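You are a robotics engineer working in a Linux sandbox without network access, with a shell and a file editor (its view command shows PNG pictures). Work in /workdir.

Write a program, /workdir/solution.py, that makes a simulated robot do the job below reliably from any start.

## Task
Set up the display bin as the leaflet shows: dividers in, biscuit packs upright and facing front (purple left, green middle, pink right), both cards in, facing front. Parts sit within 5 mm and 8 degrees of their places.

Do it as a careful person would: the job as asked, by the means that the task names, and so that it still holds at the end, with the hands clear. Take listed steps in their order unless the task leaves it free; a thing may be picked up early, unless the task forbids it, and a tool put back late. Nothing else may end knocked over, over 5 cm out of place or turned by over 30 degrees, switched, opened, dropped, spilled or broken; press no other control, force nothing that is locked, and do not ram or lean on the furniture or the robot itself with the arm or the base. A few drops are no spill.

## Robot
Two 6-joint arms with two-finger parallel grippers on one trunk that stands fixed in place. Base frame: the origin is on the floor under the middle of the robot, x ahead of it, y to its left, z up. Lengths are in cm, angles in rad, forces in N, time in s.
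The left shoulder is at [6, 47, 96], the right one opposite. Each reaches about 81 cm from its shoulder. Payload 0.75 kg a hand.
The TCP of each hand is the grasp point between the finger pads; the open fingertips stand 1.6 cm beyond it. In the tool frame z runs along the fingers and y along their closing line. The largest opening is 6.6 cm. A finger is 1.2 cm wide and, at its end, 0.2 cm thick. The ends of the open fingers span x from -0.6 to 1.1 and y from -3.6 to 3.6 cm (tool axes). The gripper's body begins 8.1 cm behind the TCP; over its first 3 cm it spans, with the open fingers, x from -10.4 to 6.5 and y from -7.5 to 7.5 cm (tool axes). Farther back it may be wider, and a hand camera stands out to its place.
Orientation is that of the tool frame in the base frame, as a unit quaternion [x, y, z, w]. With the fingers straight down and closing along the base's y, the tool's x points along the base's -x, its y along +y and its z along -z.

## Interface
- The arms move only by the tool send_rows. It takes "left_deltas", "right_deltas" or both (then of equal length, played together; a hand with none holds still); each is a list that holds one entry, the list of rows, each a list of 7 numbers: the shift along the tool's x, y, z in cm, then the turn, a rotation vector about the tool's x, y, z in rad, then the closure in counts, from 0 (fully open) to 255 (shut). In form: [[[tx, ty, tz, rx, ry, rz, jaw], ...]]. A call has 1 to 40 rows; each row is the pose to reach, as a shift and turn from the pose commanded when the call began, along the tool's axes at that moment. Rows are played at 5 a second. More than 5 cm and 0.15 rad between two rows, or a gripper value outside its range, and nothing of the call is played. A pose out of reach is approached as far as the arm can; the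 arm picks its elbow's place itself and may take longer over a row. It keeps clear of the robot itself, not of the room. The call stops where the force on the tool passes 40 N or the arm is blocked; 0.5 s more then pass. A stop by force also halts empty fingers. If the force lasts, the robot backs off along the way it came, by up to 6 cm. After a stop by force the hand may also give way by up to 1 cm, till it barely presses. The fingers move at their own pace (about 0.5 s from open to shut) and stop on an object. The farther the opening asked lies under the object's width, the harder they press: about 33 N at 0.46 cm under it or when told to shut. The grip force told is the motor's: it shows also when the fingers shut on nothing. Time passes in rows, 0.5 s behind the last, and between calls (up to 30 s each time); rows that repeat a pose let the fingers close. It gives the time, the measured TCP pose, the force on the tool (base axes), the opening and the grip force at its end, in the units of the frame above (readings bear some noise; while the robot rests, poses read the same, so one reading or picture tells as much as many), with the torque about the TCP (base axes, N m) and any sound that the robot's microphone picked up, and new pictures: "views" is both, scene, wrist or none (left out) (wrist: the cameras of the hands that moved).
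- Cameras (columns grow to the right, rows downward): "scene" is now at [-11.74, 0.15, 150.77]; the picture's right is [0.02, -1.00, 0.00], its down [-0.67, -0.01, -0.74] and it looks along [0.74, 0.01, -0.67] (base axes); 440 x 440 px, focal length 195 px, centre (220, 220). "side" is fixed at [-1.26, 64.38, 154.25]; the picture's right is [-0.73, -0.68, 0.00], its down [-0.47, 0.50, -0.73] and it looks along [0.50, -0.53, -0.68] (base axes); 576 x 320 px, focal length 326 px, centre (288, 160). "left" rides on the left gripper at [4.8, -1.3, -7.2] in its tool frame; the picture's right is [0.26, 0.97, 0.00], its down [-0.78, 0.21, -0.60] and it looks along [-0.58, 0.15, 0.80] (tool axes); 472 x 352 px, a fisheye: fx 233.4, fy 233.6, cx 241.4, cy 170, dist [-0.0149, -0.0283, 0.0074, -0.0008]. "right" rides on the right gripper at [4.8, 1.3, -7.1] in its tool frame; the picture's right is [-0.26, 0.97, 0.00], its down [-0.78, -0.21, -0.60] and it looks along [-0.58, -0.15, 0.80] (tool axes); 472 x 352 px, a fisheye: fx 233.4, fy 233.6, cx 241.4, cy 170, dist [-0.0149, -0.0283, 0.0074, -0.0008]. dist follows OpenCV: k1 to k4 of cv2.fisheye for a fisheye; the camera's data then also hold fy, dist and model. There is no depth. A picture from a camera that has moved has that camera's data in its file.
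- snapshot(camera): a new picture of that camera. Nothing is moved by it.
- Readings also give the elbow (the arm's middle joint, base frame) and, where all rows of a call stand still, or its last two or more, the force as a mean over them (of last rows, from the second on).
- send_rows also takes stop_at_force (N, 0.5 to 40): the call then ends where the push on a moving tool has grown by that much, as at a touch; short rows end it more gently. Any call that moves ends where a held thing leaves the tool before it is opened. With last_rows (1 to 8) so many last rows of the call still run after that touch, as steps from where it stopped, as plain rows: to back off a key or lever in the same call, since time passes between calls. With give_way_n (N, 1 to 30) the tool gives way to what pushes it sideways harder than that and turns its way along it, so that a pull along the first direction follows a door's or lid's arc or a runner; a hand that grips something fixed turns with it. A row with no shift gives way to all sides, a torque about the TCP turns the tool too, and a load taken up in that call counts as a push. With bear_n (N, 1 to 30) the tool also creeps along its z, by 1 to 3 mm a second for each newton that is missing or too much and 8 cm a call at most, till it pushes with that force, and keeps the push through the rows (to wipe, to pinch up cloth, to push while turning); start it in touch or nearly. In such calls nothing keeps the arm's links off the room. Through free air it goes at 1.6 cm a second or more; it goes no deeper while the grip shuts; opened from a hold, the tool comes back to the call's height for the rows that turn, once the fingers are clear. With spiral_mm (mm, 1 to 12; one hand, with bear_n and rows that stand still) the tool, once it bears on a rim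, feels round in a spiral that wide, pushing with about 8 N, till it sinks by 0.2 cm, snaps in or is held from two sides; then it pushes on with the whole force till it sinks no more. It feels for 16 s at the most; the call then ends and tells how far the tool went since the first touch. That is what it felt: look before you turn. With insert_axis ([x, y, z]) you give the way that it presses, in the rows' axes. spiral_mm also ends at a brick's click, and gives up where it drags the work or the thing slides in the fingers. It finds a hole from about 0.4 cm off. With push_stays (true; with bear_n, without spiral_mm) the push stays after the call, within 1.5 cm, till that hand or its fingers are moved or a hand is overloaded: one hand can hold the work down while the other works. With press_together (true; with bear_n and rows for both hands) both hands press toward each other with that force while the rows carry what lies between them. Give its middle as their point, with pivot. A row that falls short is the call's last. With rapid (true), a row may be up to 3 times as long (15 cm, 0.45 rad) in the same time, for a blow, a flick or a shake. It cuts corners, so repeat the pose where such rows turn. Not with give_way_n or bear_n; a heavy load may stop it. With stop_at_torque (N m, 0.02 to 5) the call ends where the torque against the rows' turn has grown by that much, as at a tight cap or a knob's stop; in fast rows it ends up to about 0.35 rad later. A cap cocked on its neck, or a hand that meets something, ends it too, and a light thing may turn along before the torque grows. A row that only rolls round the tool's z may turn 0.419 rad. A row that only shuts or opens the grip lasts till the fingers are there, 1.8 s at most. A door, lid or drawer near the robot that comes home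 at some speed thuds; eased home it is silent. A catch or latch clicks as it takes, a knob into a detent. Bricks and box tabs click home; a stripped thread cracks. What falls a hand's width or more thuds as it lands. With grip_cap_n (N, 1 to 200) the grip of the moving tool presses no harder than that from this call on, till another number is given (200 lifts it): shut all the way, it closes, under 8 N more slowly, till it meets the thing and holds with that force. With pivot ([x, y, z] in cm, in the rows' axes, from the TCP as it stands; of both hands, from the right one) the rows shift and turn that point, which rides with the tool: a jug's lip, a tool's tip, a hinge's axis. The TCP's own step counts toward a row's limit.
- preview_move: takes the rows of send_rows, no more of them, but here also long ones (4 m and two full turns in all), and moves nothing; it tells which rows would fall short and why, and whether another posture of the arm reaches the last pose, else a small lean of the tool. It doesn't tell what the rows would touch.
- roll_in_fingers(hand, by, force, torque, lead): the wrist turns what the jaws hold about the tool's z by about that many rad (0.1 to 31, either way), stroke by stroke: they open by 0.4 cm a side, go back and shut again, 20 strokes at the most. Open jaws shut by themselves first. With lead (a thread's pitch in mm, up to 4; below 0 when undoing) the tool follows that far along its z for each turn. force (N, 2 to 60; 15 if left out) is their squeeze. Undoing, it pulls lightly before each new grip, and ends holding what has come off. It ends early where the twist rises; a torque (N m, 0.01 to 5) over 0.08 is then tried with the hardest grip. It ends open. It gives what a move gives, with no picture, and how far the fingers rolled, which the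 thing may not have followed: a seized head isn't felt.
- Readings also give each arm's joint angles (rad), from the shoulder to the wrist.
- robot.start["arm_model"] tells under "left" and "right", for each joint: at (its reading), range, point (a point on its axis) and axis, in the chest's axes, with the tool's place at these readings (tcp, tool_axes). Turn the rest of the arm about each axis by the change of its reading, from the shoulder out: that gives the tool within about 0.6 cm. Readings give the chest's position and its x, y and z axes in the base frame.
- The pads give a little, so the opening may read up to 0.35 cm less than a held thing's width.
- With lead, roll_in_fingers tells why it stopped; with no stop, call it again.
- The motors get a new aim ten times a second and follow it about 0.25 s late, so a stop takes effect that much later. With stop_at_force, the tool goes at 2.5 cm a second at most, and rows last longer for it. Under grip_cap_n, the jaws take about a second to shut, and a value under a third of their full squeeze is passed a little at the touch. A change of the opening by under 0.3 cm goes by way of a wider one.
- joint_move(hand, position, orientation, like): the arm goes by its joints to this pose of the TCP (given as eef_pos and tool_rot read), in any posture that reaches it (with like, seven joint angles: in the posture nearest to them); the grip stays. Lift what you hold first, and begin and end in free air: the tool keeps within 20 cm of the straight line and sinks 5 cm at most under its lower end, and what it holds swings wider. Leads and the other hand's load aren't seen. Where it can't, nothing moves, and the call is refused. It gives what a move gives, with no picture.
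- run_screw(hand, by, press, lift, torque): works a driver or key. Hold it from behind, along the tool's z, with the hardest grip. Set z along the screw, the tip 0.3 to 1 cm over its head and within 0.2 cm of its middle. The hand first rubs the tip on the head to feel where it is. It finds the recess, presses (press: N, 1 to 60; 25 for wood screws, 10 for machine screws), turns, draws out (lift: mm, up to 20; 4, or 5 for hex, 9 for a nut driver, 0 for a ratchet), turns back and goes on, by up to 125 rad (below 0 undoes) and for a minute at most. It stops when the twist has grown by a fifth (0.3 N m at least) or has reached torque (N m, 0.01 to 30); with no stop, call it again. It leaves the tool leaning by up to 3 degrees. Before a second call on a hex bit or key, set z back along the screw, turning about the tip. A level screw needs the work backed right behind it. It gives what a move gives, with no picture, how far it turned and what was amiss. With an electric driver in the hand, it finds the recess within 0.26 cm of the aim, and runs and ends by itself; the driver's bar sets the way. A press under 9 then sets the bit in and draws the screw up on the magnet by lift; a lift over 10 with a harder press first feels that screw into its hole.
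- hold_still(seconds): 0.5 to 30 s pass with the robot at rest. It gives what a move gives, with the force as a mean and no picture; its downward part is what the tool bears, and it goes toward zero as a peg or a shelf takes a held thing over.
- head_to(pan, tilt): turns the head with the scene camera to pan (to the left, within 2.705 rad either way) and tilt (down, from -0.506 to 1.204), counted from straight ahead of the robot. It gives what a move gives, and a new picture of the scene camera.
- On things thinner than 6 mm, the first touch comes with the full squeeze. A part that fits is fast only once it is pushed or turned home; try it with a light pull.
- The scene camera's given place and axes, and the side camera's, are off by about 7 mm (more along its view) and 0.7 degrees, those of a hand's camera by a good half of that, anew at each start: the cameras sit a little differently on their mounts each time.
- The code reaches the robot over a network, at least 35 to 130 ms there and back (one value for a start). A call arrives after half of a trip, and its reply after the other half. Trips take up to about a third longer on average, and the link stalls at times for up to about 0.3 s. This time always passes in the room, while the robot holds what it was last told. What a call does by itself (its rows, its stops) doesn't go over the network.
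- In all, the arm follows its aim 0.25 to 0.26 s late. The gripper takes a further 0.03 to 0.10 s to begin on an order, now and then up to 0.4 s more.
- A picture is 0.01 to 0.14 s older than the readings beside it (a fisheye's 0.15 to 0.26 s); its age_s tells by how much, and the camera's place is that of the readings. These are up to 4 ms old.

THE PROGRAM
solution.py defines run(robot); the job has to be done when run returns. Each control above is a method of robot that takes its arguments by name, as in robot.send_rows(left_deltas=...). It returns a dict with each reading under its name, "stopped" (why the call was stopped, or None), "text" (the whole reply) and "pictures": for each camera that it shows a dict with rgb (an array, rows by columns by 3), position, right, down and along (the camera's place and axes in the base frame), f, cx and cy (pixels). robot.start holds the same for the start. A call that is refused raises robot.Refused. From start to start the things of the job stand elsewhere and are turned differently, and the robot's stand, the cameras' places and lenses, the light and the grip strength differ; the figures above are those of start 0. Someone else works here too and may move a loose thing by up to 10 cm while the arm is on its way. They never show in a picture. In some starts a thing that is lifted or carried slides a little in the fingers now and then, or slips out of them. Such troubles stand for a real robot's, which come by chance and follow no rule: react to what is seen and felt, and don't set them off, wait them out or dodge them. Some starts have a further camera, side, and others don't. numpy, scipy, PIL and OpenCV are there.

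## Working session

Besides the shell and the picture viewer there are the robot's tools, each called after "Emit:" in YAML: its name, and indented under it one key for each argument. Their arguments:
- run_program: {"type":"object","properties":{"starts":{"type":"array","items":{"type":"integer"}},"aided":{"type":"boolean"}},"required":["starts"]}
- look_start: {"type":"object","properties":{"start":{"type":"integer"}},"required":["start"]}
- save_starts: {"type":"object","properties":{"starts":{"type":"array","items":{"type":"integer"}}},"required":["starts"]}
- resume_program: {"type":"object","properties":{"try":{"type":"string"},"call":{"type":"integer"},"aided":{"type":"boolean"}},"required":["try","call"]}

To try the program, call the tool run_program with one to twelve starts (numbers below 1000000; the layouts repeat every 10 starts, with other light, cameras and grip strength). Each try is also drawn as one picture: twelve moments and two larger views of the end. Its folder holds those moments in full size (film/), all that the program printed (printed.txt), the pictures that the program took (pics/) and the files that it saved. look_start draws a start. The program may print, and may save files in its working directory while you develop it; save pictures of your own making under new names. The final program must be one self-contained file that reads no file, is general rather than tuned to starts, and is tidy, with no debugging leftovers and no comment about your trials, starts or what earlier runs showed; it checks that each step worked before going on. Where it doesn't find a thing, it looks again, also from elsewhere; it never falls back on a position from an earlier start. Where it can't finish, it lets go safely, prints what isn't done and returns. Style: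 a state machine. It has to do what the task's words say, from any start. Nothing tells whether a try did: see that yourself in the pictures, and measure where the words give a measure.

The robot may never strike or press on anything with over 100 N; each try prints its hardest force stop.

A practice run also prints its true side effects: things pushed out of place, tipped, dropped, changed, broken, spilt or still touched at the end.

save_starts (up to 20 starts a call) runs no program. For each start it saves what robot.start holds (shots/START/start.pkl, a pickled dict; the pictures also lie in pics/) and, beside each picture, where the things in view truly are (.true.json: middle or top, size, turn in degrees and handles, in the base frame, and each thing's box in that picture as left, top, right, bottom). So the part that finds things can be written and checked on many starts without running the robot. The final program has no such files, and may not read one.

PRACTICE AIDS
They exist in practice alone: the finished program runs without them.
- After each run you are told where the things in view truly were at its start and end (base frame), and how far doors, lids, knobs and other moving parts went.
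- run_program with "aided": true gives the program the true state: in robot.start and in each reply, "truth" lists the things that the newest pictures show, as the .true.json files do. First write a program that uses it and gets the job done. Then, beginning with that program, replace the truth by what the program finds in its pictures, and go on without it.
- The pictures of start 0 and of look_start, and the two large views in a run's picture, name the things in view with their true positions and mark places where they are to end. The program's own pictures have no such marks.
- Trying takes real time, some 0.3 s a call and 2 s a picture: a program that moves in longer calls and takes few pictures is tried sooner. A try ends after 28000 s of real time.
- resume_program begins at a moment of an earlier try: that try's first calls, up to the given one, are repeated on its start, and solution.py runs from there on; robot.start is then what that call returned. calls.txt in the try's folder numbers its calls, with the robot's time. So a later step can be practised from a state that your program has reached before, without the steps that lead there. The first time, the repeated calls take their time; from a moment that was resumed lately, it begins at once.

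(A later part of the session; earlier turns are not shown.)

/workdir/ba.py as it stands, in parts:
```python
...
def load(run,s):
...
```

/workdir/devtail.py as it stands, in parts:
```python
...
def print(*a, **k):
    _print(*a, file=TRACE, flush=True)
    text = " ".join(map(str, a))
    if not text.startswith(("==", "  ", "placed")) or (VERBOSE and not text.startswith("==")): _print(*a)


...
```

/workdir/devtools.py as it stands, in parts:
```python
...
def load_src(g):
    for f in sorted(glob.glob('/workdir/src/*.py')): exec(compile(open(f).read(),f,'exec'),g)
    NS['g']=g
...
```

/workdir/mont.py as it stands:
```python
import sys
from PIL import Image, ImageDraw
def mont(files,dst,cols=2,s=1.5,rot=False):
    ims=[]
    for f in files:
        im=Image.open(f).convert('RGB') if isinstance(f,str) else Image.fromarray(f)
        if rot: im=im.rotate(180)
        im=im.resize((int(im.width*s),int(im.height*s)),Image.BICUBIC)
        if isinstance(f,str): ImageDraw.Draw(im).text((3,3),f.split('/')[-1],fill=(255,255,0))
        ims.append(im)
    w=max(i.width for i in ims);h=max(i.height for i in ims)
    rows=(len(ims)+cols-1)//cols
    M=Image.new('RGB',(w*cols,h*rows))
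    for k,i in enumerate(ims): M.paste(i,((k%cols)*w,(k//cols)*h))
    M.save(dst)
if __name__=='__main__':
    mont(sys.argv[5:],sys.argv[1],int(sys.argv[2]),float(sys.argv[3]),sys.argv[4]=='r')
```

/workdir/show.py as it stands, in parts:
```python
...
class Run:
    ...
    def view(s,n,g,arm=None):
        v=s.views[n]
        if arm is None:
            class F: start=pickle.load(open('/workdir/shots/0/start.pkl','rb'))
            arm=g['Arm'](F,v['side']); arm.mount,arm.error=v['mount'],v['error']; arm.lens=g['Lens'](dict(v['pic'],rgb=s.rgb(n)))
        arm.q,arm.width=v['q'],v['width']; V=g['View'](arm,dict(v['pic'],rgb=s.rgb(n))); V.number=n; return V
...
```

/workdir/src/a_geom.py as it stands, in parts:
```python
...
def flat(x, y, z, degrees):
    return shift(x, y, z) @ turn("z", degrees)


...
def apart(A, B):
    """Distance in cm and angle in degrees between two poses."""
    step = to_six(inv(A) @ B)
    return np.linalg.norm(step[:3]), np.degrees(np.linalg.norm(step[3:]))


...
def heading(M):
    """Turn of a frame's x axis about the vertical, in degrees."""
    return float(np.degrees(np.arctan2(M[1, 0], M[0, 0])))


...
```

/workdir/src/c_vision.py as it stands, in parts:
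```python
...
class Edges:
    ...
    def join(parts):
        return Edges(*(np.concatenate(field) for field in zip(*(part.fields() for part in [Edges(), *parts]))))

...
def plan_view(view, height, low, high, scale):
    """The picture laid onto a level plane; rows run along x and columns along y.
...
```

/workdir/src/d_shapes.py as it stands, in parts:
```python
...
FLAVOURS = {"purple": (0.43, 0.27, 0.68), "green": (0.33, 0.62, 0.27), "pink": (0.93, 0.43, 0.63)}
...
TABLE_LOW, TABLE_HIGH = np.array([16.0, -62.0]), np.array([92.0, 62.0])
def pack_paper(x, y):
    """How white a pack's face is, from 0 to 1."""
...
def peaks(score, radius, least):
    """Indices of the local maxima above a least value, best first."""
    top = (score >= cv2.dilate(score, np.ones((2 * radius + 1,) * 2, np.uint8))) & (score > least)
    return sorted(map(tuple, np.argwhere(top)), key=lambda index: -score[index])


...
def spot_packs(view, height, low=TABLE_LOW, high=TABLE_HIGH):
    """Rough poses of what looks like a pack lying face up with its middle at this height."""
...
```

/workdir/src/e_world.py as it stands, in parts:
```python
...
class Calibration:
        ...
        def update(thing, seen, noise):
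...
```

View /workdir/v/a.png

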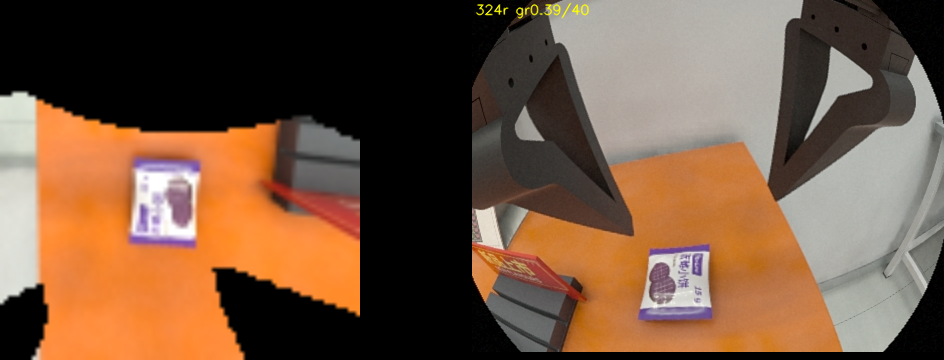

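```bash
cd /workdir; cat > t17.py <<'E'
from show import *
import time
g={}; load_src(g); globals().update({k:v for k,v in g.items() if k[0]!='_'})
def spot2(view,height,ext,least,nang,low=TABLE_LOW,high=TABLE_HIGH):
    rgb, known, points = plan_view(view, height + 0.6, low, high, 3)
    image = np.sqrt(rgb.min(2))
    x, y = np.meshgrid(*[np.arange(-15, 16) / 3] * 2, indexing="ij")
    angles, scores = np.arange(0, 360, 15), []
    for c, s in zip(np.cos(np.radians(angles)), np.sin(np.radians(angles))):
        along, up = c * x + s * y, c * y - s * x
        window = ((np.abs(along) < 3.6+ext[0]) & (np.abs(up) < 2.7+ext[1])).astype(np.float32)
        window /= window.sum()
        pattern = cv2.GaussianBlur(pack_paper(along, up), (0, 0), 0.9)
        pattern -= (pattern * window).sum()
        level = cv2.filter2D(image, -1, window)
        contrast = np.sqrt(np.maximum(cv2.filter2D(image * image, -1, window) - level * level, 0) + 0.3)
        score = cv2.filter2D(image, -1, pattern * window / np.sqrt((pattern ** 2 * window).sum())) / contrast
        scores.append(score * (cv2.filter2D(known.astype(np.float32), -1, window) > 0.85))
    S=np.array(scores); out=[]
    for index in peaks(S.max(0), 6, least):
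        s=S[:,index[0],index[1]]; ks=[k for k in np.argsort(-s) if s[k]>=s[k-1] and s[k]>=s[(k+1)%24] and s[k]>least-.15][:nang]
        out+=[(flat(*points[index][:2],height,angles[k]),s[k]) for k in ks]
    return out
L=pickle.load(open('layouts.pkl','rb'))
print(type(L),L[0].keys() if isinstance(L[0],dict) else L[0])
pickle.dump(0,open('/tmp/x','wb'))
r=Run('025_start5'); V=r.view(324,g)
for ext in ((0,0),(.3,.8),(.6,1.2)):
    print(ext,[(p[:2,3].round(1),round(heading(p)),round(float(s),2)) for p,s in spot2(V,75.1,ext,.5,2)])
E
python t17.py | cut -c1-900
```

```text
<class 'dict'> dict_keys(['packs', 'bin', 'rack', 'truth'])
(0, 0) [(array([ 64., -52.]), -105, 0.66), (array([ 67. , -52.3]), 165, 0.62), (array([ 67. , -52.3]), 90, 0.57), (array([ 69.7, -52.7]), 75, 0.55), (array([ 62.3, -59.7]), 165, 0.51), (array([ 62.3, -59.7]), -15, 0.46), (array([ 91.3, -60. ]), -150, 0.51), (array([ 91.3, -60. ]), 15, 0.36), (array([ 91. , -51.3]), -150, 0.51)]
(0.3, 0.8) [(array([ 67. , -52.3]), 180, 0.74), (array([ 67. , -52.3]), 90, 0.64)]
(0.6, 1.2) [(array([ 67. , -52.3]), 180, 0.79), (array([ 67. , -52.3]), 90, 0.69)]
```

```bash
cd /workdir; cat >> t17.py <<'E'
print()
import collections
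cfg={'old':None,'a':((.3,.8),.55,2),'b':((.6,1.2),.55,2),'c':((.6,1.2),.6,2),'d':((.6,1.2),.6,1)}
tot=collections.defaultdict(lambda:np.zeros(4)); miss=[]
for name,step in (('010_start0',1),('010_start1',1),('010_start4',1),('010_start8',1),('025_start5',3),('019_start2',6)):
    r=Run(name); ns=[n for n in r.views if n>40][::step][:45]
    for n in ns:
        F=[f for f in r.log['fits'] if f['n']==n and f['kind'] in ('group',*FLAVOURS) and f['score']>.72 and 35<=f['count']<75 and abs(f['pose'][2,3]-75)<1.5 and f['pose'][2,2]>.9]
        if not F: continue
        V=r.view(n,g); V.pose=F[0]['camera']; h=np.median([f['pose'][2,3] for f in F])
        for k,c in cfg.items():
            t=time.time(); G=spot_packs(V,h) if c is None else [p for p,s in spot2(V,h,*c)]
            ok=[any(apart(p,f['pose'])[0]<1.5 and apart(p,f['pose'])[1]<16 for p in G) for f in F]
            tot[k]+=[sum(ok),len(F),len(G),time.time()-t]
for k,v in tot.items(): print(k,v)
E
python t17.py | tail -6
```

```text
old [155.   184.   403.    16.91]
a [175.  184.  723.   23.6]
b [174.  184.  731.   23.5]
c [169.   184.   483.    23.53]
d [168.   184.   242.    23.62]
```

```bash
cd /workdir; cat fake.py; python - <<'E'
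import pickle,numpy as np
np.set_printoptions(precision=1,suppress=True,linewidth=170)
L=pickle.load(open('layouts.pkl','rb'))
for s,l in (L.items() if isinstance(L,dict) else enumerate(L)):
    print(s,'bin',np.round(l['bin'][:2,3],1) if hasattr(l['bin'],'shape') else l['bin'],'rack',np.round(l['rack'][:2,3],1),round(np.degrees(np.arctan2(l['rack'][1,0],l['rack'][0,0]))))
    print('   ',' '.join('%s(%.0f,%.0f,%.0f)'%(k[:2],p[0,3],p[1,3],np.degrees(np.arctan2(p[1,0],p[0,0]))) for k,p in sorted(l['packs'],key=lambda a:(a[0],a[1][1,3]))))
E
```

```text
"""dry run of solution.py against a kinematic stand-in (no pictures)"""
import pickle, numpy as np, sys, os
from scipy.spatial.transform import Rotation as Rot
class Fake:
    class Refused(Exception): pass
    def __init__(s,n=0):
        s.start=pickle.load(open(f'/workdir/shots/{n}/start.pkl','rb')); s.s={k:v for k,v in s.start.items() if k!='pictures'}; s.s['stopped']=None; s.s['text']=''
    def joint_move(s,hand,position,orientation): s.s[hand+'_eef_pos']=position; s.s[hand+'_tool_rot']=orientation; return dict(s.s)
    def send_rows(s,**k):
        for h in('left','right'):
            if h+'_deltas' in k:
                rows=np.array(k[h+'_deltas'][0]); r=rows[-1]; R=Rot.from_quat(s.s[h+'_tool_rot']); s.s['time']+=.2*len(rows)+.5
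                assert np.linalg.norm(np.diff(np.r_[[np.zeros(7)],rows][:,:3],axis=0),axis=1).max()<5
                s.s[h+'_eef_pos']=np.array(s.s[h+'_eef_pos'])+R.apply(r[:3]); s.s[h+'_tool_rot']=(R*Rot.from_rotvec(r[3:6])).as_quat(); s.s[h+'_width']=6.6*(1-r[6]/255) or 2.
        return dict(s.s)
    def hold_still(s,seconds): return dict(s.s)
    def snapshot(s,camera): return {'pictures':{camera:s.start['pictures'][camera]},'text':''}
if __name__=='__main__':
    os.makedirs('/tmp/fk',exist_ok=True); os.chdir('/tmp/fk'); g={'__name__':'solution'}; exec(compile(open('/workdir/solution.py').read(),'/workdir/solution.py','exec'),g)
    g['calibrate_mount']=lambda *a:True
    f=Fake()
    if g['RESUME']:
        for a in g['_load'](g['RESUME'],None)[1].room.arms: f.joint_move(a.side,a.aim[:3,3],Rot.from_matrix(a.aim[:3,:3]).as_quat())
    g['Arm'].command=lambda s,q,w:s.read_pose(q)
    g['run'](f)Traceback (most recent call last):
  File "<stdin>", line 5, in <module>
TypeError: tuple indices must be integers or slices, not tuple
```

```bash
cd /workdir; python - <<'E'
import pickle,numpy as np
np.set_printoptions(precision=1,suppress=True,linewidth=170)
L=pickle.load(open('layouts.pkl','rb'))
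for s,l in (L.items() if isinstance(L,dict) else enumerate(L)):
    print(s,'bin',np.round(np.array(l['bin'],float),1),'rack',np.round(np.array(l['rack'],float),1) if l['rack'] is not None else None)
    print('   ',' '.join('%s(%.0f,%.0f,%.0f)'%(p[0][:2],*p[1:4]) for p in sorted(l['packs'],key=lambda a:(a[0],a[2]))))
print(L[0]['truth'][:2] if isinstance(L[0]['truth'],list) else type(L[0]['truth']))
E
```

```text
Traceback (most recent call last):
  File "<stdin>", line 5, in <module>
ValueError: setting an array element with a sequence. The requested array has an inhomogeneous shape after 1 dimensions. The detected shape was (2,) + inhomogeneous part.
```

```bash
cd /workdir; python - <<'E'
import pickle,numpy as np
np.set_printoptions(precision=1,suppress=True,linewidth=170)
L=pickle.load(open('layouts.pkl','rb'))
l=L[0]; print(l['bin'],l['rack'],l['packs'][0], str(l['truth'])[:300])
E
```

```text
[[ 1.   0.   0.  51.9]
 [-0.   1.   0.  -0.6]
 [ 0.   0.   1.  74.2]
 [ 0.   0.   0.   1. ]] (array([ 73.9, -35.4,  77.6]), 0.0) ('green', array([[-0. ,  1. ,  0. , 77.7],
       [-1. , -0. ,  0. , 38.1],
       [ 0. ,  0. ,  1. , 75.2],
       [ 0. ,  0. ,  0. ,  1. ]])) [{'name': 'bin divider', 'centre': [72.4, -35.4, 77.6], 'size': [17.8, 0.3, 6.2], 'yaw': -90.0, 'tilt': 3, 'foot_top_z': [74.5, 80.7], 'box': [397, 197, 413, 213]}, {'name': 'bin divider', 'centre': [75.4, -35.4, 77.6], 'size': [17.8, 0.3, 6.2], 'yaw': -90.0, 'tilt': 3, 'foot_top_z': [74.5, 80.7]}, 
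```

```bash
cd /workdir; python - <<'E'
import pickle,numpy as np
np.set_printoptions(precision=1,suppress=True,linewidth=170)
L=pickle.load(open('layouts.pkl','rb'))
for s,l in (L.items() if isinstance(L,dict) else enumerate(L)):
    print(s,'bin',l['bin'][:2,3],'rack',l['rack'])
    print('   ',' '.join('%s(%.0f,%.0f,%.0f)'%(k[:2],p[0,3],p[1,3],np.degrees(np.arctan2(p[1,0],p[0,0]))) for k,p in sorted(l['packs'],key=lambda a:(a[0],a[1][1,3]))))
E
```

```text
0 bin [51.9 -0.6] rack (array([ 73.9, -35.4,  77.6]), 0.0)
    gr(48,-48,-102) gr(47,-33,-99) gr(53,31,-95) gr(78,38,-93) gr(53,48,-94) pi(56,-22,-72) pi(42,-20,-70) pi(65,19,-105) pi(43,32,-93) pi(43,47,-93) pu(59,-45,-117) pu(33,-34,-134) pu(54,19,-110) pu(42,21,-100) pu(64,31,-56)
1 bin [52.5  0.8] rack (array([ 69.2, -33.2,  77.6]), -33.0)
    gr(37,-45,-77) gr(53,-35,-89) gr(54,34,-106) gr(53,46,-87) gr(62,47,-96) pi(34,-16,-52) pi(65,20,-114) pi(37,32,-67) pi(39,47,-87) pu(55,-47,-82) pu(45,-34,-91) pu(35,19,-80) pu(48,21,-111) pu(72,34,-86)
2 bin [51.9 -0.5] rack (array([ 75.4, -34. ,  77.6]), 28.0)
    gr(45,-47,-70) gr(54,-33,-87) gr(53,32,-8) gr(54,48,-86) gr(63,49,-84) pi(46,-21,-98) pi(54,-20,-88) pi(65,22,-87) pi(44,31,-84) pi(42,48,-88) pu(55,-45,-112) pu(44,-32,-127) pu(54,21,-116) pu(38,21,-108) pu(71,33,-66)
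3 bin [51.2 -0.3] rack (array([ 67.2, -35.5,  77.6]), -14.0)
    gr(44,-44,-86) gr(52,-33,-70) gr(55,31,-78) gr(62,42,-93) gr(53,46,-95) pi(40,-21,-117) pi(62,-20,-75) pi(63,20,-90) pi(42,25,-2) pi(33,45,-110) pu(54,-46,-89) pu(38,-32,-97) pu(31,15,-81) pu(55,20,-108) pu(74,31,-94)
4 bin [51.8 -0.1] rack (array([ 67.6, -37.4,  77.6]), 6.0)
    gr(41,-42,-83) gr(48,-33,-98) gr(55,34,-81) gr(77,35,-115) gr(54,44,-76) pi(48,-21,-60) pi(34,-13,-99) pi(63,22,-76) pi(47,33,-80) pi(38,42,-89) pu(53,-45,-84) pu(34,-30,-103) pu(51,21,-106) pu(39,22,-109) pu(67,33,-94)
5 bin [51.4 -4.3] rack (array([ 67.2, -36.5,  77.6]), -8.0)
    gr(54,-53,-55) gr(52,-36,-75) gr(55,22,-93) gr(52,35,-80) gr(64,42,-95) pi(54,-26,-83) pi(45,-25,-89) pi(66,15,-105) pi(42,29,-91) pi(31,40,-42) pu(66,-52,118) pu(33,-31,-128) pu(35,10,-61) pu(45,16,-75) pu(63,29,-91)
6 bin [52.   0.3] rack (array([ 72.6, -36.7,  77.6]), 31.0)
    gr(40,-44,-51) gr(53,-34,-87) gr(53,33,-98) gr(74,35,-97) gr(57,45,-90) pi(55,-23,-75) pi(46,-19,-75) pi(65,21,-96) pi(44,32,-107) pi(40,48,-57) pu(54,-44,-77) pu(40,-32,-131) pu(55,20,-90) pu(45,22,-110) pu(62,31,-98)
7 bin [51.1  0.2] rack (array([ 76.9, -32.2,  77.6]), -31.0)
    gr(39,-44,-101) gr(57,-33,82) gr(54,33,-56) gr(54,45,-90) gr(67,46,-114) pi(59,-19,-66) pi(31,-15,-86) pi(59,23,-108) pi(34,32,-72) pi(45,46,-67) pu(57,-46,-59) pu(34,-32,-118) pu(37,21,-89) pu(47,21,-105) pu(71,34,-77)
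8 bin [52.3 -0.3] rack (array([ 74.7, -35.3,  77.6]), -19.0)
    gr(37,-41,-59) gr(48,-33,-59) gr(55,33,-86) gr(77,39,-104) gr(55,48,-113) pi(59,-24,-104) pi(46,-22,-77) pi(64,21,-97) pi(41,33,-112) pi(43,44,-113) pu(58,-44,-152) pu(34,-24,-62) pu(36,17,-83) pu(47,20,-70) pu(63,32,-92)
9 bin [52. -5.] rack (array([ 68.5, -40.7,  77.6]), 15.0)
    gr(32,-47,-47) gr(55,-38,-68) gr(58,27,-88) gr(54,38,-108) gr(67,44,-81) pi(45,-26,-108) pi(36,-15,-118) pi(66,15,-106) pi(35,28,-74) pi(44,39,-64) pu(55,-53,-84) pu(35,-27,-75) pu(56,16,-95) pu(37,17,-47) pu(68,27,-48)
```

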